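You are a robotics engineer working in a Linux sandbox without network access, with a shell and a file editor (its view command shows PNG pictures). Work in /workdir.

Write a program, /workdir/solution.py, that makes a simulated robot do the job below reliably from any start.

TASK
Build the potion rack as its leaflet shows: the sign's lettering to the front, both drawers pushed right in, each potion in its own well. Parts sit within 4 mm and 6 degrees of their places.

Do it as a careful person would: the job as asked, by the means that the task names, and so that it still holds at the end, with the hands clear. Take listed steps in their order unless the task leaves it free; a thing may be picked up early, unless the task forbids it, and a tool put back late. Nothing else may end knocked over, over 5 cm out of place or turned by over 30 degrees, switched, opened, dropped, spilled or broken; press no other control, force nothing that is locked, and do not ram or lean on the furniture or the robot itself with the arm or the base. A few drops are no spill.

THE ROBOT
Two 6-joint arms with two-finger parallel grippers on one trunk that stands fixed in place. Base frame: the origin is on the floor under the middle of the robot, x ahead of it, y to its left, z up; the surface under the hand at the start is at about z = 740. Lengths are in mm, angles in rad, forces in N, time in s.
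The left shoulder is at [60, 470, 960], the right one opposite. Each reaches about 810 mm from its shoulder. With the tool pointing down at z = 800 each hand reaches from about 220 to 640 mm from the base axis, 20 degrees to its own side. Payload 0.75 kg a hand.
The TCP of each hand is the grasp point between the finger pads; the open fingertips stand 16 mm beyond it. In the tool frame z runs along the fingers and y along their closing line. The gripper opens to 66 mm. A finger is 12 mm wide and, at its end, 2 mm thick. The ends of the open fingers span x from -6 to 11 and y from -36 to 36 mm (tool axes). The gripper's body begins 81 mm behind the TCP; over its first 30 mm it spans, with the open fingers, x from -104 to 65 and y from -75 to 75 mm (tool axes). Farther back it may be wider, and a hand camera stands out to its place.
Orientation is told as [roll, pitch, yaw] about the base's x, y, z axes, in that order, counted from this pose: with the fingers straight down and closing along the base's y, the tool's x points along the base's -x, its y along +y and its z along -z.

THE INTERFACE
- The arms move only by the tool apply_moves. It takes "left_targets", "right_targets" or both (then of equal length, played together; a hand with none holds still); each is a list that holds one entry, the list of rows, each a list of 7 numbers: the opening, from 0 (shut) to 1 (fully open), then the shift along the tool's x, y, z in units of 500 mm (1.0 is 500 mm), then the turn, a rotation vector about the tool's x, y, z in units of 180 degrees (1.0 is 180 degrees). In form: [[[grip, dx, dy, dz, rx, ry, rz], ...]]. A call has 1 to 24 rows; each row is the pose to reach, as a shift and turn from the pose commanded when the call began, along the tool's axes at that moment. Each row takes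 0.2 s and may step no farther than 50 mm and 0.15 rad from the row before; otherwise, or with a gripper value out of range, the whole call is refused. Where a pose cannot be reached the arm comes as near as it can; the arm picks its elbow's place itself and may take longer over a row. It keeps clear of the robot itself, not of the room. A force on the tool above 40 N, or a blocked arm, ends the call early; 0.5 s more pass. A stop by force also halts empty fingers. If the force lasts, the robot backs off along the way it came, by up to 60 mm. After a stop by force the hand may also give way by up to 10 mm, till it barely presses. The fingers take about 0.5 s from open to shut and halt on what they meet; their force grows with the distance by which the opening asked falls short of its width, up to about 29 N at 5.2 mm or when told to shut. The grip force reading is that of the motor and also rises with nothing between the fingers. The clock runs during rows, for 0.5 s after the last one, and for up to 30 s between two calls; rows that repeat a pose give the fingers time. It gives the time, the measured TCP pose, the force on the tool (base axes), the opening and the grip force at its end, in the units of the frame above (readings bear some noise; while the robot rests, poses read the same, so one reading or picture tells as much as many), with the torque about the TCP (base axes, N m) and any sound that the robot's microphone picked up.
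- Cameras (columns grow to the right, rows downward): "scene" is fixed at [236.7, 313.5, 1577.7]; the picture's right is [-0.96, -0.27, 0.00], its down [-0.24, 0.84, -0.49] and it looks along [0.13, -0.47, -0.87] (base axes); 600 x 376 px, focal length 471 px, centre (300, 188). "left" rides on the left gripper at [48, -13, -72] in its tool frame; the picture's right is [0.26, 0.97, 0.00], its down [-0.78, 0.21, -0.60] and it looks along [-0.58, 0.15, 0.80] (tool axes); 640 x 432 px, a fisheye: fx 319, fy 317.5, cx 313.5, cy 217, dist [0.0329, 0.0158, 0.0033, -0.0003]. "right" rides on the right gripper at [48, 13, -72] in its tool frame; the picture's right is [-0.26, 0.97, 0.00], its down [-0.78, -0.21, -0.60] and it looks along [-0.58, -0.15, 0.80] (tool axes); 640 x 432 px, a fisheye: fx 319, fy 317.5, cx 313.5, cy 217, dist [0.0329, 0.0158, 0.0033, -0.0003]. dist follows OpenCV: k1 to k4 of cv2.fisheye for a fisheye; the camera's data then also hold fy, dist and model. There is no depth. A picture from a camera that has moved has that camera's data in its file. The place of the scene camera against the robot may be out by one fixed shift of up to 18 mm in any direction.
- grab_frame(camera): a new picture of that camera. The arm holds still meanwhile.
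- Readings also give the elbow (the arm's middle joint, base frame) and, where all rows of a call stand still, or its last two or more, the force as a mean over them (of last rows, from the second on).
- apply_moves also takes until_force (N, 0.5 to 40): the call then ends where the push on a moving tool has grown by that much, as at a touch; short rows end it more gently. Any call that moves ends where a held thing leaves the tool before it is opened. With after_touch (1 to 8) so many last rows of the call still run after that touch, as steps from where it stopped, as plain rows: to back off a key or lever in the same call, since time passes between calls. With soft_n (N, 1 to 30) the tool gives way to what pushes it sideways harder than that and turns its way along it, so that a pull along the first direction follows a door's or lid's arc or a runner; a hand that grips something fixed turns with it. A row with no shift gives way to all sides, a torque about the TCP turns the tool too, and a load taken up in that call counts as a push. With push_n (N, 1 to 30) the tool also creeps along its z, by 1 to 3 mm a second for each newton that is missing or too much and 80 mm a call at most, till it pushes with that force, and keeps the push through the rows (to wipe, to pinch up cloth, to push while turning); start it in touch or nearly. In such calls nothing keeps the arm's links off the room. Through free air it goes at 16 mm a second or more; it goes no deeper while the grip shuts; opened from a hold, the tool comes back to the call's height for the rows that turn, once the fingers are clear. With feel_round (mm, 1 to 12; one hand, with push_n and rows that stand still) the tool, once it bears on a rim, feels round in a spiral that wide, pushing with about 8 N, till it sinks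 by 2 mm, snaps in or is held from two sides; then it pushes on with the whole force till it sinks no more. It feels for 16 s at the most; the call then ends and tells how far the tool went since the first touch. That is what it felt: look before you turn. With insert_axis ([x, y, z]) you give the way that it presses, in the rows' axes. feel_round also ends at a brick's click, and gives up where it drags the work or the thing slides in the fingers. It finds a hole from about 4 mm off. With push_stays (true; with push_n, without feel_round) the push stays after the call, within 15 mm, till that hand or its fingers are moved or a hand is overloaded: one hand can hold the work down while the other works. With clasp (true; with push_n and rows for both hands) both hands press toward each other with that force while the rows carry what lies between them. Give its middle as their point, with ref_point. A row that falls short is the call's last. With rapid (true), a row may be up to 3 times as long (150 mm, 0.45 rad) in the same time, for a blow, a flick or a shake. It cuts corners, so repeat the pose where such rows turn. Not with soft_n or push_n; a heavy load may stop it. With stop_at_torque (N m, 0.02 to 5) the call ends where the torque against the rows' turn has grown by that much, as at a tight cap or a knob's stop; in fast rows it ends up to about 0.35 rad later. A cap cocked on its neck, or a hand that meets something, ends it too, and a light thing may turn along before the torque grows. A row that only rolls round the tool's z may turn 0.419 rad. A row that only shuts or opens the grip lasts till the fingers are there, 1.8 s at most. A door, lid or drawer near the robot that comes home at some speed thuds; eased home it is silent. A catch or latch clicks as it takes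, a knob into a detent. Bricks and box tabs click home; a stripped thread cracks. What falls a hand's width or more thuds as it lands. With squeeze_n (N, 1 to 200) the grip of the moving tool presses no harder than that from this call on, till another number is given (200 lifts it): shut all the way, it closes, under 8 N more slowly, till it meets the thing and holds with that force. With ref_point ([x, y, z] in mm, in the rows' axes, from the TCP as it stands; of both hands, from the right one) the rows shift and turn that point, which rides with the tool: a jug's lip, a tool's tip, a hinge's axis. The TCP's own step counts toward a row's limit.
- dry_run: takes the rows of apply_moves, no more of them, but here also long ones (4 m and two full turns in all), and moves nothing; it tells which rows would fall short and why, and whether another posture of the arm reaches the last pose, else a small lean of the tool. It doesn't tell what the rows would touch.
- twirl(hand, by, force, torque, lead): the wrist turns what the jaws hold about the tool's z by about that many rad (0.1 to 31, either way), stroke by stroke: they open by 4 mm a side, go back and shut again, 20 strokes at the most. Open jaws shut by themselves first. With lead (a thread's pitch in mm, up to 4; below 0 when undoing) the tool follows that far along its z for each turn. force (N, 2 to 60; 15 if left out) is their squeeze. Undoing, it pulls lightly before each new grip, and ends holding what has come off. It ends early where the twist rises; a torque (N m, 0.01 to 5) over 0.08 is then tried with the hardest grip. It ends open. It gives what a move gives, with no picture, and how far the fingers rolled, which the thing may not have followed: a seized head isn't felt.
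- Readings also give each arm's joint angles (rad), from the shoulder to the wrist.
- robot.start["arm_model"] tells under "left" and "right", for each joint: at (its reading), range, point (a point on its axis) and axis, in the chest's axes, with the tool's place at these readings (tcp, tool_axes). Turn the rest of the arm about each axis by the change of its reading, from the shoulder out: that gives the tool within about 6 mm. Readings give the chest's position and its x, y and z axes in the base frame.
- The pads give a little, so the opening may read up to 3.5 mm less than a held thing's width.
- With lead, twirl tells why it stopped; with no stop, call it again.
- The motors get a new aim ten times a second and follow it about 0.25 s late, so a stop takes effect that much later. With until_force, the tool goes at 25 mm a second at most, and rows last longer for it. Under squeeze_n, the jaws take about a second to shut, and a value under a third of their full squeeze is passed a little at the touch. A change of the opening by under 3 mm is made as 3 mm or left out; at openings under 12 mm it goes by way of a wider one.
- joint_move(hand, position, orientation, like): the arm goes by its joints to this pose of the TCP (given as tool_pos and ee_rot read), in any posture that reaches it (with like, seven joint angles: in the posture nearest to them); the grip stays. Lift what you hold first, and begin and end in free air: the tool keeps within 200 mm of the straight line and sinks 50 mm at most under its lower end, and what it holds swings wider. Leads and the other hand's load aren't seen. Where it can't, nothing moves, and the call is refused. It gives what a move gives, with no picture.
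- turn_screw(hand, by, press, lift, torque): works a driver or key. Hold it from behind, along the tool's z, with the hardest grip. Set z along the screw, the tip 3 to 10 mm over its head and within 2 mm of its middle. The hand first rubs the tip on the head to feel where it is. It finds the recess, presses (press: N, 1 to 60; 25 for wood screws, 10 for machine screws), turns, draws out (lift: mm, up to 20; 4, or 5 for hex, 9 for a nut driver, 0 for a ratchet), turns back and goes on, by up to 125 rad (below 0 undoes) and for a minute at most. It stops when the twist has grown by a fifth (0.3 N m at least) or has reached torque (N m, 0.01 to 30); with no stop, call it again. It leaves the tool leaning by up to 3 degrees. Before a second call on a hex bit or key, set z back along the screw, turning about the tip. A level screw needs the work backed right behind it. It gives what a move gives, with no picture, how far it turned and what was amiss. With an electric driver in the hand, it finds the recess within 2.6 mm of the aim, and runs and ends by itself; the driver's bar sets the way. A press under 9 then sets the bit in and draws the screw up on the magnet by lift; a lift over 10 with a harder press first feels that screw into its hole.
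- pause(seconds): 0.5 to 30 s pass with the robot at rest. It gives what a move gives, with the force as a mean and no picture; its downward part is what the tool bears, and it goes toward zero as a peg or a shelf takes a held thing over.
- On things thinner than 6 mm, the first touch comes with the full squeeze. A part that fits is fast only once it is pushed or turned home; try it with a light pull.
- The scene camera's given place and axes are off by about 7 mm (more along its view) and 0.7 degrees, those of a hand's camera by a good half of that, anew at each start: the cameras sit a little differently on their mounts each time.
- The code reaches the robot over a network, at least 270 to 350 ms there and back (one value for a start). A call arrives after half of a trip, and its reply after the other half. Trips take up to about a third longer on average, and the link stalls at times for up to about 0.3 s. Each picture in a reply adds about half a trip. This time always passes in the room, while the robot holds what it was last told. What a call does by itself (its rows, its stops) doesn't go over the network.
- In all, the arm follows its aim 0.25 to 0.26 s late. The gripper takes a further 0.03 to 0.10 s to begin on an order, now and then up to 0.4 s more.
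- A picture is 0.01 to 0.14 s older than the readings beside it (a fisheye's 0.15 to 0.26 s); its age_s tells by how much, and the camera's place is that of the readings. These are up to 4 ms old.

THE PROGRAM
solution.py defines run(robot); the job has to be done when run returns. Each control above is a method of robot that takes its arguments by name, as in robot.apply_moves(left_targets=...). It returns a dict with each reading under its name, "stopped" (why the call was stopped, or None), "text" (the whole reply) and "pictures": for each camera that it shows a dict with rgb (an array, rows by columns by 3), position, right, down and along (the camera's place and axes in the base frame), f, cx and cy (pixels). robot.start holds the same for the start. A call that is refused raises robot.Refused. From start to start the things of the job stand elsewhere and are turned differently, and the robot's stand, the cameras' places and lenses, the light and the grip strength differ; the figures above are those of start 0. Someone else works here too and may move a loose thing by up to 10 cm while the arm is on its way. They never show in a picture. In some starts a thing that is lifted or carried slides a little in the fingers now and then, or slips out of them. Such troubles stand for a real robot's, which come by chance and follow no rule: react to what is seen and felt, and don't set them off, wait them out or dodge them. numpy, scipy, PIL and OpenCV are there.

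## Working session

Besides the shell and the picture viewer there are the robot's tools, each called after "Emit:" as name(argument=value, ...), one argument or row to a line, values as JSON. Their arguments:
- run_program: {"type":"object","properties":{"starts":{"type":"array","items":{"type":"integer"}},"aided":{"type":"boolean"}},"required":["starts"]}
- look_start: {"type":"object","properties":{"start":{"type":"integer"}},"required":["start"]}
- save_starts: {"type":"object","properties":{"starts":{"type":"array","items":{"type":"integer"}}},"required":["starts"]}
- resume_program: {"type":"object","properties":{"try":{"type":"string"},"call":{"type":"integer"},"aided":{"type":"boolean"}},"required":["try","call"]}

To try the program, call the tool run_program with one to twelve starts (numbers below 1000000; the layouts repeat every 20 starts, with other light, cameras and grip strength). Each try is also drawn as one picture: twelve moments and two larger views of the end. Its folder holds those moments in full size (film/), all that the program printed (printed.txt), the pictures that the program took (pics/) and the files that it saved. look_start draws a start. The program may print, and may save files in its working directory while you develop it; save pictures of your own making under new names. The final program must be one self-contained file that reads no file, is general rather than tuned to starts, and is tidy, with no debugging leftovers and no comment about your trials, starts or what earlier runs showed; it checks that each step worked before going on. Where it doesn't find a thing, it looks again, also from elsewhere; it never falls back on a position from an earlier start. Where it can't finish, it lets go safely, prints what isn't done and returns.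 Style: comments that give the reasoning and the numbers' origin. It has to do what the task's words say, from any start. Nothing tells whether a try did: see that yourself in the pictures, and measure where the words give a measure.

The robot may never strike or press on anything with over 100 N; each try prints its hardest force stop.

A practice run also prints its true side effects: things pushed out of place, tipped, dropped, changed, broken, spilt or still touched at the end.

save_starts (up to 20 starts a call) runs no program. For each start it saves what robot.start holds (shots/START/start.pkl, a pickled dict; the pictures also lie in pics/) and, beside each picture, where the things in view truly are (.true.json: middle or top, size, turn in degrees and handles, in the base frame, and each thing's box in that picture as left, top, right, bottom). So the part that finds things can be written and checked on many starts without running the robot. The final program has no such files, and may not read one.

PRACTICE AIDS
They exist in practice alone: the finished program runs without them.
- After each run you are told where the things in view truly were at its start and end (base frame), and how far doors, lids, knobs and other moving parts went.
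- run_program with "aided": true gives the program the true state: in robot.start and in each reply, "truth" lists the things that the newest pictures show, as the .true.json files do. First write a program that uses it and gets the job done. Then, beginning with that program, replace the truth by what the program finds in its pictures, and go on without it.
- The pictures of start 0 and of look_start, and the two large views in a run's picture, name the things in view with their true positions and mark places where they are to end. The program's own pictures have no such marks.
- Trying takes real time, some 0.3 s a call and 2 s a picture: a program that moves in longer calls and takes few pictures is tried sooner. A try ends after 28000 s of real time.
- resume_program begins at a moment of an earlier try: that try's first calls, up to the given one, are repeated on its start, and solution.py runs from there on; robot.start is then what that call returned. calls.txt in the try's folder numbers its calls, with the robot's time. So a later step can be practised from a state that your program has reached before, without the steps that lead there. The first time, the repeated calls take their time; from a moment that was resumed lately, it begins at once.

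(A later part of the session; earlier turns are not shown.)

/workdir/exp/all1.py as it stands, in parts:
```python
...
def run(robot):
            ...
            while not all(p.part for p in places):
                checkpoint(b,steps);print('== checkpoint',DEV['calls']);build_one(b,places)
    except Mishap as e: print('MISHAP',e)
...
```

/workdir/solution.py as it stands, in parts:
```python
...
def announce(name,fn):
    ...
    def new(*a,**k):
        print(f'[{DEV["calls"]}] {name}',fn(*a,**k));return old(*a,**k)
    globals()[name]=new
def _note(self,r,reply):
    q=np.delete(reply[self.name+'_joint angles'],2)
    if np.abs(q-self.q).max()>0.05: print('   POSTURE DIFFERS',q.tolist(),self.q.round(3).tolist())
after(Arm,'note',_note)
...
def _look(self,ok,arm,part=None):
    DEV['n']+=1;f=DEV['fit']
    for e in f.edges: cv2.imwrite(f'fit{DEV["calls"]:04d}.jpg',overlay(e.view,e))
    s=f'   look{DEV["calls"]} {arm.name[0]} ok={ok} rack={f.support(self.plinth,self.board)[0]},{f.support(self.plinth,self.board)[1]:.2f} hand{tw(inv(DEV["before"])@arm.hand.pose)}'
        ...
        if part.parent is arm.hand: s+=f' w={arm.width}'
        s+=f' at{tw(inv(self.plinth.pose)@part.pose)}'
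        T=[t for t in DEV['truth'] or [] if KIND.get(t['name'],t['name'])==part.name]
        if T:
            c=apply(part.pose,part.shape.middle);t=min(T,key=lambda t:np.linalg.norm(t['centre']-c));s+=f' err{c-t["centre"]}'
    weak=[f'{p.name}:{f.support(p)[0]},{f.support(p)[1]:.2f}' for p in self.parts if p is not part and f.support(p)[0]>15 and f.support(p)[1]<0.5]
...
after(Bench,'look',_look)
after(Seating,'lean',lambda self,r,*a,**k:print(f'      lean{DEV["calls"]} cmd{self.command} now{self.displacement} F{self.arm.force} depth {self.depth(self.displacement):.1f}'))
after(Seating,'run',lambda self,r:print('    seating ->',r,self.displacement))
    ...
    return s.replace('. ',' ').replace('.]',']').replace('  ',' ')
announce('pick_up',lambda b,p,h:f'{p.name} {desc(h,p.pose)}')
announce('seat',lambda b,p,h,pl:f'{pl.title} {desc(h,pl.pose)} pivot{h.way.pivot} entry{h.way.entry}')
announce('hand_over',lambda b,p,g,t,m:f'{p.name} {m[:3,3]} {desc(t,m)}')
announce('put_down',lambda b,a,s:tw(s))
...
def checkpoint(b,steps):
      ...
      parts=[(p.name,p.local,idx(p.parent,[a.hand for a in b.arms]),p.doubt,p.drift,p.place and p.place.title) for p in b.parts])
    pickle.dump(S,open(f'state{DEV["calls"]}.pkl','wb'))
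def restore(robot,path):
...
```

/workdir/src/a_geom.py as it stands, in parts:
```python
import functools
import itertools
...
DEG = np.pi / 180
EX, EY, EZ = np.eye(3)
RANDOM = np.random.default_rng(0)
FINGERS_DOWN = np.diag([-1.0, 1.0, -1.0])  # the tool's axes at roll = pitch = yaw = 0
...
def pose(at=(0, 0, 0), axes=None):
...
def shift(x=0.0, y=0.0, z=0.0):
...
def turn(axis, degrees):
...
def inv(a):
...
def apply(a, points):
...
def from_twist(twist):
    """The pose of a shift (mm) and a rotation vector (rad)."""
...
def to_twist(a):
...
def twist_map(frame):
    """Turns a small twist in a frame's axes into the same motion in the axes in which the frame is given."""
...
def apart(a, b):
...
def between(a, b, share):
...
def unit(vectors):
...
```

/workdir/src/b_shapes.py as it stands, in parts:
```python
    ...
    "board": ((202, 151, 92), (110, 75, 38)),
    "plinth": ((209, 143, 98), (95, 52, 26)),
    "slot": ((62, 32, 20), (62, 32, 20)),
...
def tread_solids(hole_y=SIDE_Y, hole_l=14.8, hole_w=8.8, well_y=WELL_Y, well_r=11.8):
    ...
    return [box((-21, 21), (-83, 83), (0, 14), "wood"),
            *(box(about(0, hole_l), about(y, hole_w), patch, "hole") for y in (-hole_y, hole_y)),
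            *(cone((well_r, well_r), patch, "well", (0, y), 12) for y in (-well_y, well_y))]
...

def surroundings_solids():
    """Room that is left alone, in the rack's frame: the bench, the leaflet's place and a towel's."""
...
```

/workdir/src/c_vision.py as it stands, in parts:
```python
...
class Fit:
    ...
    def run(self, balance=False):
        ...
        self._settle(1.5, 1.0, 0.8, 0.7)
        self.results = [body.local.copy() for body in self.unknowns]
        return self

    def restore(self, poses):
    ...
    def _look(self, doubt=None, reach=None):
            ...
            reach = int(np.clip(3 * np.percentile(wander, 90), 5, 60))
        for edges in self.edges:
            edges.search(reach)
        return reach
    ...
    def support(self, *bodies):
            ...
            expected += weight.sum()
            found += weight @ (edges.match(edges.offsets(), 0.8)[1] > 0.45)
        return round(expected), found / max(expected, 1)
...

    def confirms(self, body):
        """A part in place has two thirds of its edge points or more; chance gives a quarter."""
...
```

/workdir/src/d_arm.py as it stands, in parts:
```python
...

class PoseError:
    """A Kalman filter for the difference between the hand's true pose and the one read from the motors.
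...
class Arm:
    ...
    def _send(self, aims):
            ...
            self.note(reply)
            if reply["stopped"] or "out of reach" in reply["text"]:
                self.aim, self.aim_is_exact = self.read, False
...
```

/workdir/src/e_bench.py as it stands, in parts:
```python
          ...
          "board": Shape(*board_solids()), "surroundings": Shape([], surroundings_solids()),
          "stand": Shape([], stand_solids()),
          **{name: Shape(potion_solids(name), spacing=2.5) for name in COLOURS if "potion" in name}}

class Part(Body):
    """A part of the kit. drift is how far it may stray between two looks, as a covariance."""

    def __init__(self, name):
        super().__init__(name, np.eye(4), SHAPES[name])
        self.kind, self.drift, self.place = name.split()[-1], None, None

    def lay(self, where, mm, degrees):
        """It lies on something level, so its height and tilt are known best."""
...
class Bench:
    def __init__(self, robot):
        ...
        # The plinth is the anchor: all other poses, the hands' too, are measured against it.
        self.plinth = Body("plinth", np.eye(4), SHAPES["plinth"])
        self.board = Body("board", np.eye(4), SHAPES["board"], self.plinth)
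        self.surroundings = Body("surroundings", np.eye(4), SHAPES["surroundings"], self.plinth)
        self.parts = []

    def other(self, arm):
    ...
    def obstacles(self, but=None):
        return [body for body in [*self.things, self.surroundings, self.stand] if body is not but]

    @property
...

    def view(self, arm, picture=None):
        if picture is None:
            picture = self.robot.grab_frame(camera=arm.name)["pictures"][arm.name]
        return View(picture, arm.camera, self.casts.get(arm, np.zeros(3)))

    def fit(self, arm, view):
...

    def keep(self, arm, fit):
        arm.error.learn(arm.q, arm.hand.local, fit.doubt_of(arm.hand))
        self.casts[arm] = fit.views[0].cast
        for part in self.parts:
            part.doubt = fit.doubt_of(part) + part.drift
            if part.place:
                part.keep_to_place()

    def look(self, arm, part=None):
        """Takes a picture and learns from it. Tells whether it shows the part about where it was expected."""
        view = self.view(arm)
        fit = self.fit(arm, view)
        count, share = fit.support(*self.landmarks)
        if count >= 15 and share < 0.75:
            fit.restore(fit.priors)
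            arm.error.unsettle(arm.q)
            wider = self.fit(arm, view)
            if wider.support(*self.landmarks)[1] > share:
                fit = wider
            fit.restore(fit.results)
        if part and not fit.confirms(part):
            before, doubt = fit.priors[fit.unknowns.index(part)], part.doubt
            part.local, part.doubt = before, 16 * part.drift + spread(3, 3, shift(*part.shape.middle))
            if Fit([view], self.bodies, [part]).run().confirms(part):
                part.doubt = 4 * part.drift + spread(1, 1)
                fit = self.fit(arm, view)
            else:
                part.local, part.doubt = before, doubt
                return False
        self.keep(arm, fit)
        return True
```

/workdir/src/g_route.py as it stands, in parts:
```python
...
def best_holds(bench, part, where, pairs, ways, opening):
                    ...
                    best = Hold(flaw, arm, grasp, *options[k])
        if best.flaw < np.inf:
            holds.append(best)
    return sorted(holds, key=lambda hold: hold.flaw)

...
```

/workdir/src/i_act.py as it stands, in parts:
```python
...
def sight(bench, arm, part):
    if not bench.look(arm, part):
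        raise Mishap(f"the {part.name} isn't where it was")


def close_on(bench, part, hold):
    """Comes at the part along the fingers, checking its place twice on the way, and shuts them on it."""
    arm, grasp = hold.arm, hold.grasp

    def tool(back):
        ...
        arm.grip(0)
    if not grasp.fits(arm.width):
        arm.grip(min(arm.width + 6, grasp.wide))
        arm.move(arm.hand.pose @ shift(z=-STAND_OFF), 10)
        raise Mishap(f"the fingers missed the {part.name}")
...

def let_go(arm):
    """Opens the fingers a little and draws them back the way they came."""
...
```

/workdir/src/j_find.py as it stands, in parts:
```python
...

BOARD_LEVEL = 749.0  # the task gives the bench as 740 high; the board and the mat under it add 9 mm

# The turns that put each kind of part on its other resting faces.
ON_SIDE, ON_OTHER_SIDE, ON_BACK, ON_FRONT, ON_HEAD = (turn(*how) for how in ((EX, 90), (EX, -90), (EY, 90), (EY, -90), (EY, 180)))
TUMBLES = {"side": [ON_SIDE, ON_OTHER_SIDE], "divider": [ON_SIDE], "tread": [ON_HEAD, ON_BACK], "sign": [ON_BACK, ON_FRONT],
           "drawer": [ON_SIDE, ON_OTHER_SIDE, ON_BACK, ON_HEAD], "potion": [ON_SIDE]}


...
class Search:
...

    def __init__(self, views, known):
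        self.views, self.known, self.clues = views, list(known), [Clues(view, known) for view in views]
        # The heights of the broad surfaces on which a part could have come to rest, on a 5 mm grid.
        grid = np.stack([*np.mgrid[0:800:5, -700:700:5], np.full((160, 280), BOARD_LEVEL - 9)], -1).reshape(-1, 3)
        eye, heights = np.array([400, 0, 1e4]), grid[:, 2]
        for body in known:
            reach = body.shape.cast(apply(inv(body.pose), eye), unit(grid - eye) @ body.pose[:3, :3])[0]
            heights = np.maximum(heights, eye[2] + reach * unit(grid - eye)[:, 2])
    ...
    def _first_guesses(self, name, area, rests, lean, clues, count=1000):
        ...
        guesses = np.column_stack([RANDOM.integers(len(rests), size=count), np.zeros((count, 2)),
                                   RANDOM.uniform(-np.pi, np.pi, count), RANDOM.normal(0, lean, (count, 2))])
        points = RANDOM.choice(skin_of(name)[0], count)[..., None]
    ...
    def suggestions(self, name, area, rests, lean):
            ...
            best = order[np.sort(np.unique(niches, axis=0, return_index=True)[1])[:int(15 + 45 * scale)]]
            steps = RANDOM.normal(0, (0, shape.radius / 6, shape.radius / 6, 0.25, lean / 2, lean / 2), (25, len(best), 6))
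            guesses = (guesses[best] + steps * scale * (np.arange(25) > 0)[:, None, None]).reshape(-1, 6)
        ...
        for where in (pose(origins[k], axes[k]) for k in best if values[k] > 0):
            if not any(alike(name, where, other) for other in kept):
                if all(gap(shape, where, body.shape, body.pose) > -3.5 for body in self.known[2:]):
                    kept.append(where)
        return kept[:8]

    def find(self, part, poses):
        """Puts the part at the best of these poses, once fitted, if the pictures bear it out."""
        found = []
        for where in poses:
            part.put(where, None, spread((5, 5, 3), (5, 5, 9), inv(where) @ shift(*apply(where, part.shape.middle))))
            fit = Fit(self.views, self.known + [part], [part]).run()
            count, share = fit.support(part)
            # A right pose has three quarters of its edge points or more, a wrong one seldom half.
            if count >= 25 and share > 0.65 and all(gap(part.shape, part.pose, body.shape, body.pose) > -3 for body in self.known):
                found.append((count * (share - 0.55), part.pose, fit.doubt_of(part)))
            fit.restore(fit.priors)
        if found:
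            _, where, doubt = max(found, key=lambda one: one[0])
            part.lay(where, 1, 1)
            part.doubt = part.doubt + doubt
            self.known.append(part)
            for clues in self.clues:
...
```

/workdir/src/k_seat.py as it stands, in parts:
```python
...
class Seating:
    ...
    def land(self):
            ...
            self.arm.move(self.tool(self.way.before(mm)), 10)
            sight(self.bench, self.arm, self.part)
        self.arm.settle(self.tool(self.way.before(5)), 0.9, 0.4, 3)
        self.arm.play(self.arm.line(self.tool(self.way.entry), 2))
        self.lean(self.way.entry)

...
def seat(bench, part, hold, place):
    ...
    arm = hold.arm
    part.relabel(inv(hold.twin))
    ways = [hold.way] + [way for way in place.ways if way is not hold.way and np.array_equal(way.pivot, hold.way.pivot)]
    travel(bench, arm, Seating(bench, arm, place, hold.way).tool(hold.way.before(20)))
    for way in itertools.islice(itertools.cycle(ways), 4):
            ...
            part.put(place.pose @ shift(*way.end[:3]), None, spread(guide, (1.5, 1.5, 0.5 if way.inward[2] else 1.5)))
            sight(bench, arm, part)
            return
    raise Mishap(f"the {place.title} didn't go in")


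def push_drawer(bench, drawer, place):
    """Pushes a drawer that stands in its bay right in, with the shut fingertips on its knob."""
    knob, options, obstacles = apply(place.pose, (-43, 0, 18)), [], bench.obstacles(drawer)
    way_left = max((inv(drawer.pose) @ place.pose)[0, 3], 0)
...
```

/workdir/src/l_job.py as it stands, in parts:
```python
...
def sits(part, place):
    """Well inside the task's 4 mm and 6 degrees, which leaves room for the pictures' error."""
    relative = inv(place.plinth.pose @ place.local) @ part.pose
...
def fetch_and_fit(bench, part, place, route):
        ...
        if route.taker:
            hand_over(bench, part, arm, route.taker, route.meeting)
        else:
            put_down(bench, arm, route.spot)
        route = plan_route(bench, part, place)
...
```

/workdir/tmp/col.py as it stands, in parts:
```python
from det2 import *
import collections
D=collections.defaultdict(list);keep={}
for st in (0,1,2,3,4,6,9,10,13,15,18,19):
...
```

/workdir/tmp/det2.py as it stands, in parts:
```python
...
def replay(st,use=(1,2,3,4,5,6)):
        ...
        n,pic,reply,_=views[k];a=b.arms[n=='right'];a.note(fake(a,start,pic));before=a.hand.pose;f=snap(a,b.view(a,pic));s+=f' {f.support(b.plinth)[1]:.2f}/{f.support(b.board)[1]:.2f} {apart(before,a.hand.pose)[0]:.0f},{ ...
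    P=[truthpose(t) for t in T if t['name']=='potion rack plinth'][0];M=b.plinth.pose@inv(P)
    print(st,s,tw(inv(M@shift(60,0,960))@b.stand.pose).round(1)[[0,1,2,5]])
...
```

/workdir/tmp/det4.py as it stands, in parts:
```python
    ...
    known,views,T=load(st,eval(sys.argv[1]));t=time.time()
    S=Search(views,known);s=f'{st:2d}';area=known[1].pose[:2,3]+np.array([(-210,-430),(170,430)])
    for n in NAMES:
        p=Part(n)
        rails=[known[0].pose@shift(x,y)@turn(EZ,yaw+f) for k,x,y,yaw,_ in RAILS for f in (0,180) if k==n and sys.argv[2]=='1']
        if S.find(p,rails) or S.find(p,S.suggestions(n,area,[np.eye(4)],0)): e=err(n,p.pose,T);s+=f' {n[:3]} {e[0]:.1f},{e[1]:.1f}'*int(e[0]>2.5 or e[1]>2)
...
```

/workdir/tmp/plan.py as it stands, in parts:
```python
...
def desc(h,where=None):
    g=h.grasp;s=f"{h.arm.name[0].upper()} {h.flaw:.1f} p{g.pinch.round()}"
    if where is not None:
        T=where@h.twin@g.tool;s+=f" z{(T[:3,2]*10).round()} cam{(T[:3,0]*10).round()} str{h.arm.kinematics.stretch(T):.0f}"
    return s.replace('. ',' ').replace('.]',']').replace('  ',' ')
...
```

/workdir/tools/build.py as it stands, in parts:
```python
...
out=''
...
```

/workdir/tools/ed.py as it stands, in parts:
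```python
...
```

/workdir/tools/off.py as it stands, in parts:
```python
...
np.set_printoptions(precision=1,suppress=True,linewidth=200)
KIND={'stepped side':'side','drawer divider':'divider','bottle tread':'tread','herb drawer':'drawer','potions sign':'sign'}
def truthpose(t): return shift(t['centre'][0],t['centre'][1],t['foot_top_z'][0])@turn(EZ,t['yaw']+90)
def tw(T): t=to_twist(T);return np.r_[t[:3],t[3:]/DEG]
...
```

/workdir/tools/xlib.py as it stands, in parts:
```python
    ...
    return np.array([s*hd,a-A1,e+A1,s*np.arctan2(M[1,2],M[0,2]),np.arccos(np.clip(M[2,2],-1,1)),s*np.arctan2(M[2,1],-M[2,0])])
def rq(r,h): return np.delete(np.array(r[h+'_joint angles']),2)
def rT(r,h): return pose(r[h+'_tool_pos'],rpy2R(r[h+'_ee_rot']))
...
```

View /workdir/tmp/o.png

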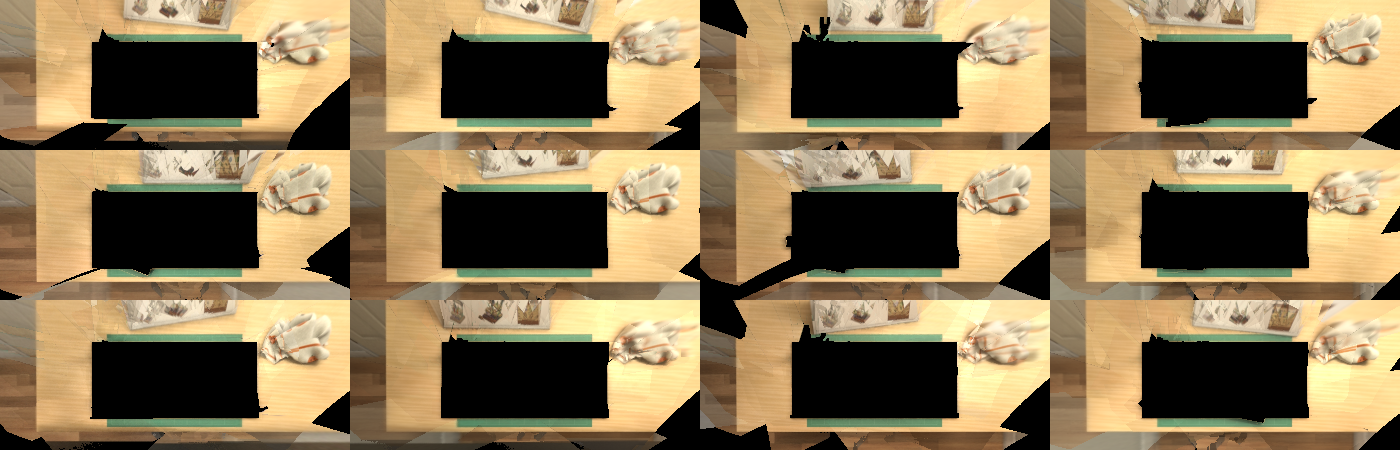

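```bash
cd /workdir; ./py - <<'E'
from ed import *
sub('src/b_shapes.py','''    "plinth": ((209''','''    "mat": ((108, 152, 113), (108, 152, 113)),
    "bench": ((222, 180, 120), (130, 100, 62)),
    "plinth": ((209''')
sub('src/b_shapes.py','def surroundings_solids():','''def ground_solids():
    return [box((-210, 160), (-270, 270), (-9, -8), "mat"), box((-230, 420), (-900, 550), (-50, -9), "bench")]


def surroundings_solids():''')
sub('src/e_bench.py','''"stand": Shape([], stand_solids()),''','''"ground": Shape([], ground_solids()), "stand": Shape([], stand_solids()),''')
sub('src/j_find.py','''    def __init__(self, views, known):
        self.views, self.known, self.clues = views, list(known), [Clues(view, known) for view in views]
''','''    def __init__(self, views, board, things):
        ground = Body("ground", board.pose, SHAPES["ground"])
        self.views, self.board, self.things = views, board, list(things)
        self.clues = [Clues(view, [ground, board, *things]) for view in views]
''')
sub('src/j_find.py','''        for body in known:
            reach''','''        for body in board, *things:
            reach''')
sub('src/j_find.py','''            if not any(alike(name, where, other) for other in kept):
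                if all(gap(shape, where, body.shape, body.pose) > -3.5 for body in self.known[2:]):
                    kept.append(where)
        return kept[:8]''','''            if not any(alike(name, where, other) for other in kept) and not self._clashes(shape, where):
                kept.append(where)
        return kept[:8]

    def _clashes(self, shape, where):
        """The plinth is left out: its slots are only drawn on it."""
        return any(gap(shape, where, body.shape, body.pose) < -3.5 for body in self.things if body.name != "plinth")''')
sub('src/j_find.py','Fit(self.views, self.known + [part], [part])','Fit(self.views, [self.board, *self.things, part], [part])')
sub('src/j_find.py','and all(gap(part.shape, part.pose, body.shape, body.pose) > -3 for body in self.known):','and not self._clashes(part.shape, part.pose):')
sub('src/j_find.py','self.known.append(part)','self.things.append(part)')
sub('tmp/det4.py','Search(views,known)','Search(views,known[0],known[1:])')
sub('tmp/det4.py','(-210,-430),(170,430)','(-230,-430),(170,430)')
E
./py tmp/det4.py 0,1,2,5 1 > tmp/a.txt & ./py tmp/det4.py 0,1,2,5 0 > tmp/b.txt; wait; paste tmp/a.txt tmp/b.txt
```

```text
 0 gre 2.9,0.0 13s	 0 gre 2.9,0.0 17s
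 1 blu 2.6,0.0 13s	 1 17s
 2 blu 4.3,0.0 13s	 2 blu 3.5,0.0 sig 1.6,2.4 17s
 3 blu 2.6,0.0 tre 3.9,1.3 12s	 3 tre 3.8,1.4 16s
 4 blu 3.1,0.0 11s	 4 blu 3.1,0.0 16s
 6 red 3.3,0.0 sig 0.9,2.0 13s	 6 sig 0.9,2.0 17s
 9 blu 9.4,0.0 12s	 9 sid MISSING div MISSING 17s
10 tre 1.8,3.8 12s	10 tre 1.7,3.8 16s
13 blu 3.0,0.0 12s	13 blu 3.0,0.0 17s
15 gre 3.1,0.0 12s	15 gre 3.0,0.0 18s
18 13s	18 div 244.6,88.9 19s
19 12s	19 div 350.6,80.6 17s
```

```bash
cd /workdir; ./py - <<'E'
from ed import *
sub('src/j_find.py','''    def find(self, part, poses):
        """Puts the part at the best of these poses, once fitted, if the pictures bear it out."""
        found = []
        for where in poses:
            part.put(where, None, spread((5, 5, 3), (5, 5, 9), inv(where) @ shift(*apply(where, part.shape.middle))))
''','''    def find(self, part, poses):
        """Puts the part at the best of these poses, once fitted, if the pictures bear it out. Each comes with its lean."""
        found, last = [], part.pose
        for where, lean in poses:
            level = inv(where) @ shift(*apply(where, part.shape.middle))
            part.put(where, None, spread((5, 5, 0.7 + lean / 2), (0.7 + lean, 0.7 + lean, 9), level))
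''')
sub('src/j_find.py','''            fit.restore(fit.priors)
        if found:''','''            fit.restore(fit.priors)
        part.local = last
        if found:''')
sub('src/j_find.py','RANDOM.normal(0, lean, (count, 2))','RANDOM.normal(0, lean * DEG, (count, 2))')
sub('src/j_find.py','0.25, lean / 2, lean / 2)','0.25, lean * DEG / 2, lean * DEG / 2)')
sub('src/j_find.py','return kept[:8]','return [(where, lean / 2) for where in kept[:8]]')
sub('tmp/det4.py',"[known[0].pose@shift(x,y)@turn(EZ,yaw+f) for","[(known[0].pose@shift(x,y)@turn(EZ,yaw+f),1) for")
sub('src/j_find.py','''BOARD_LEVEL = 749.0  # the task gives the bench as 740 high; the board and the mat under it add 9 mm

''','')
sub('src/b_shapes.py','''            *(box(about(0, hole_l), about(y, hole_w), patch, "hole") for y in (-hole_y, hole_y)),''',
'''            *(box(about(0, hole_l), about(y, hole_w), z, "hole") for y in (-hole_y, hole_y) for z in (patch, (-PATCH, 0))),''')
sub('src/b_shapes.py','def ground_solids():','''def unexplored_solids():
    """Where loose parts may stand before they have been seen; a side, the tallest, is 164 mm high."""
    return [box((-200, 140), (-360, 360), (0, 170), "wood")]


def ground_solids():''')
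sub('src/e_bench.py','''"ground": Shape([], ground_solids()), "stand": Shape([], stand_solids()),''','''"ground": Shape([], ground_solids()), "stand": Shape([], stand_solids()), "unexplored": Shape([], unexplored_solids()),''')
sub('src/e_bench.py','''

class Part(Body):''','''BOARD_LEVEL = 749.0  # the task gives the bench as 740 high; the board and the mat under it add 9 mm
# In the order of the search: what is found no longer misleads it, so the most striking parts come first.
KIT = ("red potion", "yellow potion", "green potion", "blue potion", "drawer", "drawer", "side", "side", "divider",
       "sign", "tread", "tread")


class Part(Body):''')
sub('src/e_bench.py','''        self.kind, self.drift, self.place = name.split()[-1], None, None
''','''        self.kind, self.drift, self.place, self.doubtful = name.split()[-1], None, None, False
        self.failures = collections.Counter()  # by arm and grasp
''')
sub('src/a_geom.py','import functools','import collections\nimport functools')
sub('src/e_bench.py','''        self.plinth = Body("plinth", np.eye(4), SHAPES["plinth"])''','''        # Until it has been seen, it only marks the middle of the arms' reach.
        self.plinth = Body("plinth", shift(480, 0, BOARD_LEVEL), SHAPES["plinth"])''')
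sub('src/e_bench.py','''        self.parts = []
''','''        self.unexplored = Body("unexplored", np.eye(4), SHAPES["unexplored"], self.plinth)
        self.parts, self.missing = [], [Part(name) for name in KIT]
''')
sub('src/e_bench.py','''        return [body for body in [*self.things, self.surroundings, self.stand] if body is not but]
''','''        """A missing part may still be where it was last seen."""
        unsure = {self.unexplored if part.drift is None else part for part in self.missing}
        return [body for body in [*self.things, *unsure, self.surroundings, self.stand] if body is not but]
''')
between('src/e_bench.py','    def keep(self, arm, fit):','@@END@@','') if False else None
t=open('src/e_bench.py').read();t=t[:t.index('    def keep(self, arm, fit):')]+'''    def keep(self, arm, fit):
        arm.error.learn(arm.q, arm.hand.local, fit.doubt_of(arm.hand))
        self.casts[arm] = fit.views[0].cast
        for part in self.parts:
            part.doubt = fit.doubt_of(part) + part.drift
            if part.place:
                part.keep_to_place()

    def look(self, arm, part=None, picture=None):
        """Takes a picture, learns from it, and marks the loose parts that should show in it and don't.

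        The given part is the one that matters now; it is also sought a little way from where it was.
        """
        view = self.view(arm, picture)
        fit = self.fit(arm, view)
        count, share = fit.support(*self.landmarks)
        if count >= 15 and share < 0.7:
            fit.restore(fit.priors)
            arm.error.unsettle(arm.q)
            fit = max(fit, self.fit(arm, view), key=lambda one: one.support(*self.landmarks)[1])
            fit.restore(fit.results)
        if part and fit.misses(part, 0.6):
            fit = self._seek_near(arm, view, fit, part)
        self.keep(arm, fit)
        for other in self.parts:
            if other is part:
                part.doubtful, part.seen = fit.misses(part, 0.45), fit.support(part)[0] >= 10
            elif not other.place and other.parent is None and fit.misses(other, 0.3, 25):
                other.doubtful = True
        to_camera = twist_map(inv(arm.camera.local))
        return view.freeze(arm.fingers, to_camera @ fit.doubt_of(arm.hand) @ to_camera.T + spread(0.7, 0.1))

    def _seek_near(self, arm, view, fit, part):
        """Tries poses up to a centimetre off. Gives the fit anew if one is clearly better."""
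        doubt, tries = part.doubt, []
        part.doubt = 16 * part.drift + spread(3, 3, shift(*part.shape.middle))
        for stray in np.zeros(6), *RANDOM.multivariate_normal(np.zeros(6), part.doubt, 4):
            part.local = fit.priors[fit.unknowns.index(part)] @ from_twist(stray)
            count, share = Fit([view], self.bodies, [part]).run().support(part)
            tries.append((share * (count >= 10), part.local))
        share, part.local = max(tries, key=lambda one: one[0])
        found, part.doubt = part.local, doubt
        fit.restore(fit.results)
        if share < max(fit.support(part)[1] + 0.15, 0.6):
            return fit
        part.local, part.doubt = found, 4 * part.drift + spread(1, 1)
        return self.fit(arm, view)

    def lose(self, part):
        self.parts.remove(part)
        self.missing.append(part)
        part.doubtful = False
'''
open('src/e_bench.py','w').write(t)
sub('src/e_bench.py','self.place, self.doubtful = name.split()[-1], None, None, False\n','self.place = name.split()[-1], None, None\n        self.seen = self.doubtful = False\n')
t=open('src/c_vision.py').read();t=t[:t.index('    def confirms(self')]+'''    def misses(self, body, share, count=10):
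        """A part in place has two thirds of its edge points or more, less in shadow; chance gives a quarter."""
        expected, found = self.support(body)
        return expected >= count and found < share
'''
open('src/c_vision.py','w').write(t)
# support must not depend on the bodies' later moves
sub('src/c_vision.py','''        self.results = [body.local.copy() for body in self.unknowns]
''','''        self.results = [body.local.copy() for body in self.unknowns]
        self.matched = [edges.match(edges.offsets(), 0.8)[1] > 0.45 for edges in self.edges]
''')
sub('src/c_vision.py','''        for edges in self.edges:
            mine =''','''        for edges, matched in zip(self.edges, self.matched):
            mine =''')
sub('src/c_vision.py','found += weight @ (edges.match(edges.offsets(), 0.8)[1] > 0.45)','found += weight @ matched')
sub('src/i_act.py','''    if not bench.look(arm, part):
        raise''','''    bench.look(arm, part)
    if part.doubtful:
        raise''')
sub('src/i_act.py','''        sight(bench, arm, part)
        if max(np.divide(apart(planned, tool(0)), (8, 8))) > 1 and part.parent is None:
            raise Mishap(f"the {part.name} has moved, so its grasp has to be planned anew")
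''','''        sight(bench, arm, part)
        moved_off = max(np.divide(apart(planned, tool(0)), (8, 8))) > 1
        if part.parent is None and (moved_off or any(other.doubtful for other in bench.parts)):
            raise Mishap(f"things have moved, so the grasp of the {part.name} has to be planned anew")
        if not part.seen:
            part.failures[arm, grasp] += 1
            raise Mishap(f"the {arm.name} hand's camera can't see the {part.name}")
''')
sub('src/i_act.py','''    if not grasp.fits(arm.width):
''','''    if not grasp.fits(arm.width):
        part.failures[arm, grasp] += 1
''')
sub('src/i_act.py','''    close_on(bench, part, hold)
    hold_fast(part, hold)
    arm.move(shift(z=LIFT)''','''    close_on(bench, part, hold)
    part.origin = part.pose
    hold_fast(part, hold)
    arm.move(shift(z=LIFT)''')
sub('src/e_bench.py','self.kind, self.drift, self.place = name.split()[-1], None, None\n','self.kind = name.split()[-1]\n        self.drift = self.place = self.origin = None\n')
sub('src/i_act.py','def let_go(arm):','''def has_slid(arm):
    """Whether the part has left its planned grasp by more than the plan's clearances allow. If so, notes the real one."""
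    grasp, real = arm.grasp, inv(arm.held.local)
    if max(np.divide(apart(grasp.tool, real), (4, 5))) < 1:
        return False
    arm.grasp = Grasp(real, grasp.width, grasp.flaw, grasp.seating_flaw)
    return True


def let_go(arm):''')
sub('src/g_route.py','''        if best.flaw < np.inf:
            holds.append(best)''','''        if best.flaw < np.inf:
            best.flaw += 1.5 * part.failures[arm, grasp]
            holds.append(best)''')
sub('src/k_seat.py','''            sight(self.bench, self.arm, self.part)
        self.arm.settle(''','''            sight(self.bench, self.arm, self.part)
            if has_slid(self.arm):
                raise Mishap(f"the {self.part.name} has slid in the fingers")
        self.arm.settle(''')
sub('src/k_seat.py','''    part.relabel(inv(hold.twin))
''','''    part.relabel(inv(hold.twin))
    arm.grasp = Grasp(hold.twin @ hold.grasp.tool, hold.grasp.width, hold.grasp.flaw, hold.grasp.seating_flaw)
''')
sub('src/k_seat.py','''    raise Mishap(f"the {place.title} didn't go in")''','''    part.failures[arm, hold.grasp] += 1
    raise Mishap(f"the {place.title} didn't go in")''')
E
grep -n "relabel" -A6 src/e_bench.py | head -20; grep -n "hold_fast" -A8 src/i_act.py | head -14
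```

```text
34:    def relabel(self, twin):
35-        """Takes as its frame another one in which it looks the same."""
36-        self.local = self.local @ twin
37-        effect = twist_map(inv(twin))
38-        self.doubt, self.drift = effect @ self.doubt @ effect.T, effect @ self.drift @ effect.T
39-
40-    def keep_to_place(self):
79:def hold_fast(part, hold):
80-    arm = hold.arm
81-    arm.held, arm.grasp = part, hold.grasp
82-    part.attach(arm.hand, hold.grasp.tool, PINCH)
83-    if part.place:
84-        part.place.part = part.place = None
85-
86-
87-def has_slid(arm):
--
111:    hold_fast(part, hold)
112-    arm.move(shift(z=LIFT) @ arm.hand.pose, 8)
113-    sight(bench, arm, part)
114-
```

```bash
cd /workdir; git mv src/l_job.py src/m_job.py 2>/dev/null || mv src/l_job.py src/m_job.py
cat > src/l_stock.py <<'E'
from k_seat import *

# ----------------------------------------------------------------------------
# Taking stock: at the start, and after every mishap
# ----------------------------------------------------------------------------

# Points in the plinth's frame and the directions from which to look at them. The first two show the two
# groups of parts, and with the rest the views take in the whole board and the bench beside it.
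ROUND = (((0, 200, 30), (0.5, 0, -1)), ((-10, -220, 0), (0.5, 0, -1)), ((-100, -60, 0), (0, 0, -1)),
         ((-10, -220, 0), (0.2, 0.6, -1)), ((60, -120, 0), (0.2, 0.3, -1)), ((-80, -360, 0), (0, 0, -1)),
         ((-100, 100, 0), (0, 0, -1)), ((0, 200, 30), (0.3, -0.6, -1)), ((60, 120, 0), (0.2, -0.3, -1)), ((-40, 360, 0), (0, 0, -1)))


def go_to_see(bench, arms, target, direction, distance=320):
    """Brings the best placed of these hands to a view of the target. Gives that arm, or None if none can."""
    options = [(*viewpoint(bench, arm, target, direction, distance), arm) for arm in arms if not arm.held]
    _, tool, arm = min(options, key=lambda option: option[0])
    if tool is None:
        return None
    park(bench, bench.other(arm))
    arm.opening = OPENING
    travel(bench, arm, tool)
    return arm


def find_rack(bench):
    """Anchors the frame on the plinth and tells each arm where it stands against it. Gives the two views."""
    views = []
    for arm in bench.arms[::-1]:
        picture, elsewhere = bench.robot.start["pictures"][arm.name], [(0, 0), (-60, -120), (-60, 120), (60, -200), (60, 200)]
        bench.calibrate_camera(arm, picture)
        seen = None if arm.aim_is_exact else see_plinth(arm, bench.view(arm, picture))  # once it has moved, that picture is stale
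        while seen is None:
            if not elsewhere:
                raise Stuck(f"the {arm.name} hand's camera doesn't find the plinth")
            if go_to_see(bench, [arm], apply(bench.plinth.pose, (*elsewhere.pop(0), 0)), (0.4, 0, -1), 360):
                picture = bench.picture(arm)
                seen = see_plinth(arm, bench.view(arm, picture))
        if not views:
            bench.plinth.local = shift(*seen[:2, 3], BOARD_LEVEL) @ turn(EZ, np.arctan2(seen[1, 0], seen[0, 0]) / DEG)
        arm.error.unanchor(bench.plinth.pose[:3, 3])
        arm.error.learn(arm.q, bench.plinth.pose @ inv(seen) @ arm.hand.pose, spread(3, 0.5))
        views.append(bench.look(arm, picture=picture))
    return views


def seek(bench, search, part, tumbled, reach):
    """Tries the part's last pose and the rails, and then the bench within reach (mm) of where it was."""
    area = bench.plinth.pose[:2, 3] + np.array([(-230, -460), (190, 460)])
    likely = [(bench.board.pose @ shift(x, y) @ turn(EZ, yaw + half), 1)
              for name, x, y, yaw, _ in RAILS for half in (0, 180) if name == part.name]
    if part.drift is not None:
        middle = apply(part.pose, part.shape.middle)[:2]
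        area = np.clip(middle + [[-reach], [reach]], *area)
        likely = [(part.pose, 4)] + [(where, lean) for where, lean in likely if within(area, where[:2, 3])]
    elif search.find(part, likely):
        return True
    rests = [np.eye(4)] + TUMBLES[part.kind] * tumbled
    leans = [0] + [12] * tumbled  # a fallen part may lie across a rail or another part
    return search.find(part, likely + [guess for lean in leans for guess in search.suggestions(part.name, area, rests, lean)])


def find_missing(bench, views=()):
    """Looks from ever more places until all parts are known: round where a part was, then all over the bench."""
    views, first_time = list(views), not bench.parts
    sights = [(apply(part.pose, part.shape.middle), direction) for part in bench.missing[:1] if not first_time
              for direction in ((0.3, 0, -1), (0.4, 0.6, -1), (0.4, -0.6, -1))]
    sights += [(apply(bench.plinth.pose, target), direction) for target, direction in ROUND]
    for count, (target, direction) in enumerate(sights, 1):
        arm = go_to_see(bench, bench.arms, target, direction)
        views = views[-4:] + ([bench.look(arm)] if arm else [])
        if arm and count >= 2:
            search = Search(views, bench.board, [body for body in bench.things[1:] if body.parent is None])
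            for part in list(bench.missing):
                if seek(bench, search, part, not first_time or count > 4, 170 if count <= 3 else 1000):
                    bench.missing.remove(part)
                    bench.parts.append(part)
            if not bench.missing:
                return
    raise Mishap("can't find the " + " and the ".join(part.name for part in bench.missing))


def get_clear(bench, arm):
    """Draws a hand that is close to things away from them, by whichever way leaves it the most room."""
    if room_at(bench, arm, arm.q) < 10:
        back, options = -arm.hand.pose[:3, 2], []
        for direction in (EZ, back, unit(EZ + back), -EX) if arm.held else (back, unit(EZ + back), EZ):
            goal = shift(*40 * direction) @ arm.hand.pose
            if arm.kinematics.stretch(arm.kinematics.tool(arm.error.joints_for(goal))) < 602:
                options.append((sum(min(room_at(bench, arm, q), 10) for q in arm.line(goal, 6)) - len(options), goal))
        if options:
            arm.trim[:] = 0
            arm.move(max(options, key=lambda option: option[0])[1], 8)


def take_stock(bench):
    """Finds out what the hands still hold, gets them clear, and finds again whatever isn't where it was."""
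    for arm in bench.arms:
        part = arm.held
        if part:
            arm.grip(0)
            if not arm.grasp.fits(arm.width):
                print(f"the {part.name} has slipped out")
                arm.held, part.doubtful = None, True
                part.lay(shift(z=BOARD_LEVEL - apply(part.pose, part.shape.corners)[:, 2].min()) @ part.pose, 5, 5)
        get_clear(bench, arm)
        if arm.held:
            part.doubt = 9 * part.drift
            sight(bench, arm, part)
            has_slid(arm)
    for part in [part for part in bench.parts if part.doubtful and part.parent is None]:
        bench.lose(part)
    if bench.missing:
        find_missing(bench)
E
cat > src/m_job.py <<'E'
from l_stock import *

# ----------------------------------------------------------------------------
# The job
# ----------------------------------------------------------------------------


def sits(part, place):
    """Well inside the task's 4 mm and 6 degrees, which leaves room for the pictures' error."""
    relative = inv(place.plinth.pose @ place.local) @ part.pose
    off = np.linalg.norm(apply(relative, part.shape.middle) - part.shape.middle)
    turned = min(apart(twin, relative)[1] for twin in symmetries_of(part.name))
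    if part.kind == "potion":
        turned = np.arccos(min(relative[2, 2], 1)) / DEG
    return off < 2.8 and turned < 4.5


def in_bay(part, place):
    off = to_twist(inv(place.pose) @ part.pose)
    return part.kind == "drawer" and (np.abs(off + (25, 0, 0, 0, 0, 0)) < (30, 6, 3, 0.1, 0.1, 0.2)).all()


def settle_in(part, place):
    """From now on the part counts as built in."""
    part.relabel(min(symmetries_of(part.name), key=lambda twin: apart(part.pose @ twin, place.pose)[1]))
    place.part, part.place = part, place
    part.keep_to_place()


def advance(bench, places):
    """Takes the next step toward filling one of these open places: the one that is easiest to fill."""
    held = [arm.held for arm in bench.arms if arm.held]
    pairs = [(part, place) for place in places for part in held or bench.parts if part.name == place.name and not part.place]
    for part, place in pairs * (not held):
        if sits(part, place):
            return settle_in(part, place)
        if in_bay(part, place):
            return push_drawer(bench, part, place)
    options = [(route, part, place) for part, place in pairs if (route := plan_route(bench, part, place))]
    if not options:
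        raise Stuck(f"there is no way to bring the {places[0].title} to its place")
    route, part, place = min(options, key=lambda option: option[0].flaw)
    arm = route.first.arm
    if not held:
        pick_up(bench, part, route.first)
        if has_slid(arm):
            return
    if route.seat:
        seat(bench, part, route.seat, place)
    elif route.taker:
        hand_over(bench, part, arm, route.taker, route.meeting)
    else:
        put_down(bench, arm, route.spot)


def inspect(bench, places):
    """Measures the finished rack afresh from two sides. Gives the places whose parts don't sit."""
    views, faulty = [], []
    for side in 1, -1:
        arm = go_to_see(bench, bench.arms, apply(bench.plinth.pose, (-10, 0, 80)), (1, 0.6 * side, -1), 270)
        views += [bench.look(arm)] if arm else []
    for place in places:
        part = place.part
        part.doubt = spread(2, 2, shift(*part.shape.middle))
        fit = Fit(views, bench.things, [part]).run()
        part.doubtful = fit.misses(part, 0.35, 20)
        if part.doubtful or not sits(part, place):
            faulty.append(place)
        else:
            part.keep_to_place()
    return faulty


def build(bench, steps):
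    """Works through the leaflet's steps. After a mishap it takes stock and goes on from what it finds."""
    everywhere, tries = sum(steps, []), collections.Counter()
    find_missing(bench, find_rack(bench))
    while True:
        places = next(filter(None, ([place for place in step if not place.part] for step in steps)), [])
        # A part takes up to five turns of this loop when all goes well; twenty leave room for several mishaps.
        tries[tuple(places)] += 1
        if tries[tuple(places)] > (20 if places else 4):
            raise Stuck("too many tries")
        try:
            take_stock(bench)
            if places:
                advance(bench, places)
                continue
            faulty = inspect(bench, everywhere)
        except Mishap as mishap:
            print(mishap)
            continue
        for place in faulty:
            place.part.place = place.part = None
        if any(place.name in ("side", "divider", "tread") for place in faulty):
            raise Stuck("a part with others built round it isn't seen to sit")
        if not faulty:
            return


def withdraw(bench):
    """Sets down whatever is still held where it was taken from, and takes the hands away."""
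    for arm in bench.arms:
        try:
            get_clear(bench, arm)
            if arm.held:
                put_down(bench, arm, arm.held.origin)
            park(bench, arm)
        except Mishap as mishap:
            print(mishap)


def run(robot):
    bench = Bench(robot)
    steps = leaflet_steps(bench.plinth)
    try:
        build(bench, steps)
    except (Stuck, Mishap) as reason:
        print("giving up:", reason)
    withdraw(bench)
    undone = [place.title for step in steps for place in step if not place.part]
    print("not in place: " + ", ".join(undone) if undone else "the rack is built")
E
./py - <<'E'
from ed import *
sub('src/d_arm.py','''class PoseError:''','''class Stuck(Exception):
    """The job can't be finished."""


class PoseError:''')
sub('src/e_bench.py','''    def view(self, arm, picture=None):
        if picture is None:
            picture = self.robot.grab_frame(camera=arm.name)["pictures"][arm.name]
        return View(picture, arm.camera, self.casts.get(arm, np.zeros(3)))
''','''    def picture(self, arm):
        return self.robot.grab_frame(camera=arm.name)["pictures"][arm.name]

    def view(self, arm, picture=None):
        return View(picture or self.picture(arm), arm.camera, self.casts.get(arm, np.zeros(3)))
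''')
E
cat > exp/dev.py <<'E'
import pickle, time, traceback, builtins, sys, os
np.set_printoptions(precision=1,suppress=True,linewidth=200)
LOG=open('log.txt','w')
def log(*a): builtins.print(*a,file=LOG,flush=True)
def print(*a): builtins.print(f'[{DEV["calls"]}]',*a);log(f'[{DEV["calls"]}] !!',*a)
def P(x,y,z,r=0,p=0,w=0): return shift(x,y,z)@turn(EZ,w)@turn(EY,p)@turn(EX,r)@pose(axes=FINGERS_DOWN)
def tw(T): t=to_twist(T);return np.r_[t[:3],t[3:]/DEG]
def overlay(view,edges,scale=1.5):
    im=cv2.resize(np.clip(view.rgb[...,::-1],0,255).astype('u1'),None,fx=scale,fy=scale,interpolation=cv2.INTER_CUBIC)
    if edges is not None and len(edges.owner):
        off=edges.offsets();pl,w,_=edges.match(off,0.8)
        for p,ww in zip(edges.pixels+off[:,None]*edges.across,w):
            cv2.circle(im,tuple(((p+.5)*scale*16-8).astype(int)),16,(255,255,0) if ww>0.45 else (255,0,255),-1,cv2.LINE_AA,4)
    return im[::-1,::-1].copy() if view.bend is not None else im
DEV=dict(n=0,calls=0,truth=None,fit=None,P=None,seen={})
KIND={'stepped side':'side','drawer divider':'divider','bottle tread':'tread','herb drawer':'drawer','potions sign':'sign'}
def truthpose(t): return shift(t['centre'][0],t['centre'][1],t['foot_top_z'][0])@turn(EZ,t['yaw']+90)
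def _truth(T):
    DEV['truth']=T
    for t in T:
        if t['name']=='potion rack plinth': DEV['P']=truthpose(t)
class Spy:
    def __init__(s,robot): s.robot=robot;s.start=robot.start;s.Refused=robot.Refused;_truth(robot.start.get('truth') or [])
    def __getattr__(s,name):
        def call(**k):
            try: r=getattr(s.robot,name)(**k)
            except s.Refused as e: print('REFUSED',name,e);raise
            DEV['calls']+=1;DEV['reply']=r
            if r.get('truth'): _truth(r['truth'])
            if 'out of reach' in r.get('text',''): log('   SHORT',[l for l in r['text'].split('\n') if 'out of reach' in l])
            if r.get('stopped'): log('   STOPPED',DEV['calls'],r['stopped'])
            for l in r.get('text','').split('\n'):
                if 'sound' in l.lower() or 'heard' in l.lower(): log('   SOUND',DEV['calls'],l)
            return r
        return call
def after(cls,name,fn):
    old=getattr(cls,name)
    def new(self,*a,**k):
        r=old(self,*a,**k);fn(self,r,*a,**k);return r
    setattr(cls,name,new)
def announce(name,fn):
    old=globals()[name]
    def new(*a,**k):
        log(f'[{DEV["calls"]}] {name}',fn(*a,**k));return old(*a,**k)
    globals()[name]=new
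def _note(self,r,reply):
    q=np.delete(reply[self.name+'_joint angles'],2)
    if np.abs(q-self.q).max()>0.05: print('POSTURE DIFFERS',q.tolist(),self.q.round(3).tolist())
after(Arm,'note',_note)
_keep=Bench.keep
def keep(self,arm,fit):
    DEV['fit']=fit
    for e in fit.edges: cv2.imwrite(f'fit{DEV["calls"]:04d}.jpg',overlay(e.view,e),[cv2.IMWRITE_JPEG_QUALITY,85])
    DEV['before']=arm.error.true_pose(arm.q);DEV['raw']={p:p.pose for p in self.parts};_keep(self,arm,fit)
Bench.keep=keep
def terr(b,part):
    T=[t for t in DEV['truth'] or [] if KIND.get(t['name'],t['name'])==part.name]
    if not T or DEV['P'] is None: return ''
    c=apply(DEV['P']@inv(b.plinth.pose)@part.pose,part.shape.middle);t=min(T,key=lambda t:np.linalg.norm(t['centre']-c));return f' err{c-t["centre"]}'
def _look(self,ok,arm,part=None,picture=None):
    f=DEV['fit'];S=lambda *p:'%d,%.2f'%f.support(*p)
    s=f'   look{DEV["calls"]} {arm.name[0]} marks={S(*self.landmarks)} hand{tw(inv(DEV["before"])@arm.hand.pose)}'
    if part:
        s+=f' {part.name}={S(part)}'
        if part.parent is arm.hand: s+=f' w={arm.width} slid{np.array(apart(arm.grasp.tool,inv(part.local)))}'
        s+=f' at{tw(inv(self.plinth.pose)@part.pose)}'+terr(self,part)
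    log(s,*[f'{p.name}:{S(p)}' for p in self.parts if p is not part and f.misses(p,0.5,15)],*['DOUBT:'+p.name for p in self.parts if p.doubtful])
after(Bench,'look',_look)
after(Seating,'lean',lambda self,r,*a,**k:log(f'      lean{DEV["calls"]} cmd{self.command} now{self.displacement} F{self.arm.force} depth {self.depth(self.displacement):.1f}'))
after(Seating,'run',lambda self,r:(log if r else print)('    seating',self.place.title,'->',r,self.displacement))
_sweep=Seating.sweep
def sweep(self,*a): log('    sweep',a,self.displacement);return _sweep(self,*a)
Seating.sweep=sweep
def desc(h,where=None):
    g=h.grasp;s=f"{h.arm.name[0].upper()} {h.flaw:.1f} p{g.pinch.round()}"
    if where is not None:
        T=where@h.twin@g.tool;s+=f" z{(T[:3,2]*10).round()} cam{(T[:3,0]*10).round()} str{h.arm.kinematics.stretch(T):.0f}"
    return s.replace('. ',' ').replace('.]',']').replace('  ',' ')
announce('pick_up',lambda b,p,h:f'{p.name} {desc(h,p.pose)}')
announce('seat',lambda b,p,h,pl:f'{pl.title} {desc(h,pl.pose)} pivot{h.way.pivot} entry{h.way.entry}')
announce('hand_over',lambda b,p,g,t,m:f'{p.name} {m[:3,3]} {desc(t,m)}')
announce('put_down',lambda b,a,s:tw(s))
announce('push_drawer',lambda b,d,pl:pl.title)
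announce('find_missing',lambda b,v=():[p.name for p in b.missing])
announce('settle_in',lambda p,pl:f'{pl.title} {tw(inv(pl.plinth.pose@pl.local)@p.pose)}')
announce('inspect',lambda b,pl:'')
_seek=seek
def seek(b,s,p,*a):
    t=time.time();r=_seek(b,s,p,*a);log(f'   seek {p.name} {a} {r} {tw(inv(b.plinth.pose)@p.pose) if r else ""}{terr(b,p) if r else ""} {time.time()-t:.0f}s');return r
seek.__name__='seek'
_sits=sits
def sits(p,pl):
    r=_sits(p,pl);o=tw(inv(pl.plinth.pose@pl.local)@p.pose)
    if np.abs(o[:3]).max()<15: log('   sits',pl.title,r,o,'%d,%.2f'%DEV['last'].support(p))
    return r
after(Fit,'run',lambda self,r,**k:DEV.update(last=self))
class Pk(pickle.Pickler):
    def persistent_id(s,o):
        if isinstance(o,Spy): return ('robot',0)
        if isinstance(o,Shape):
            for k,v in {**SHAPES,**FINGER_SHAPES}.items():
                if v is o: return ('shape',k)
    def reducer_override(s,o):
        if isinstance(o,type) and o.__module__==Bench.__module__ and o.__name__ in globals(): return eval,('__import__("builtins").CLASSES["%s"]'%o.__name__,)
        return NotImplemented
builtins.CLASSES=globals()
def checkpoint(b):
    with open(f'state{DEV["calls"]}.pkl','wb') as f: Pk(f).dump((b,DEV['calls'],DEV['P']))
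def restore(robot,path):
    class Up(pickle.Unpickler):
        def persistent_load(s,p): return robot if p[0]=='robot' else {**SHAPES,**FINGER_SHAPES}[p[1]]
    b,DEV['calls'],DEV['P']=Up(open(path,'rb')).load()
    steps=leaflet_steps(b.plinth);places={p.title:p for s in steps for p in s}
    for p in b.parts:
        if p.place: p.place=places[p.place.title];p.place.part=p
    return b,steps
_stock=take_stock
def take_stock(b):
    if DEV.get('ck')!=DEV['calls']: checkpoint(b);DEV['ck']=DEV['calls'];log('== checkpoint',DEV['calls'])
    return _stock(b)
RESUME=None
_run=run
def run(robot):
    global Bench,leaflet_steps,find_rack,find_missing
    t0=time.time();robot=Spy(robot)
    try:
        if RESUME:
            b,steps=restore(robot,RESUME);fm=find_missing
            find_rack=lambda b:'skip';find_missing=lambda b,v=():None if v=='skip' else fm(b,v)
            HOOK(b,steps) if 'HOOK' in globals() else None
            try: build(b,steps)
            except (Stuck,Mishap) as e: print('giving up',e)
            withdraw(b)
        else: _run(robot)
    except Exception: print(traceback.format_exc()[-1500:])
    print('real %.0f s'%(time.time()-t0))
E
./py tools/build.py dev
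```

```text
2388 lines
```

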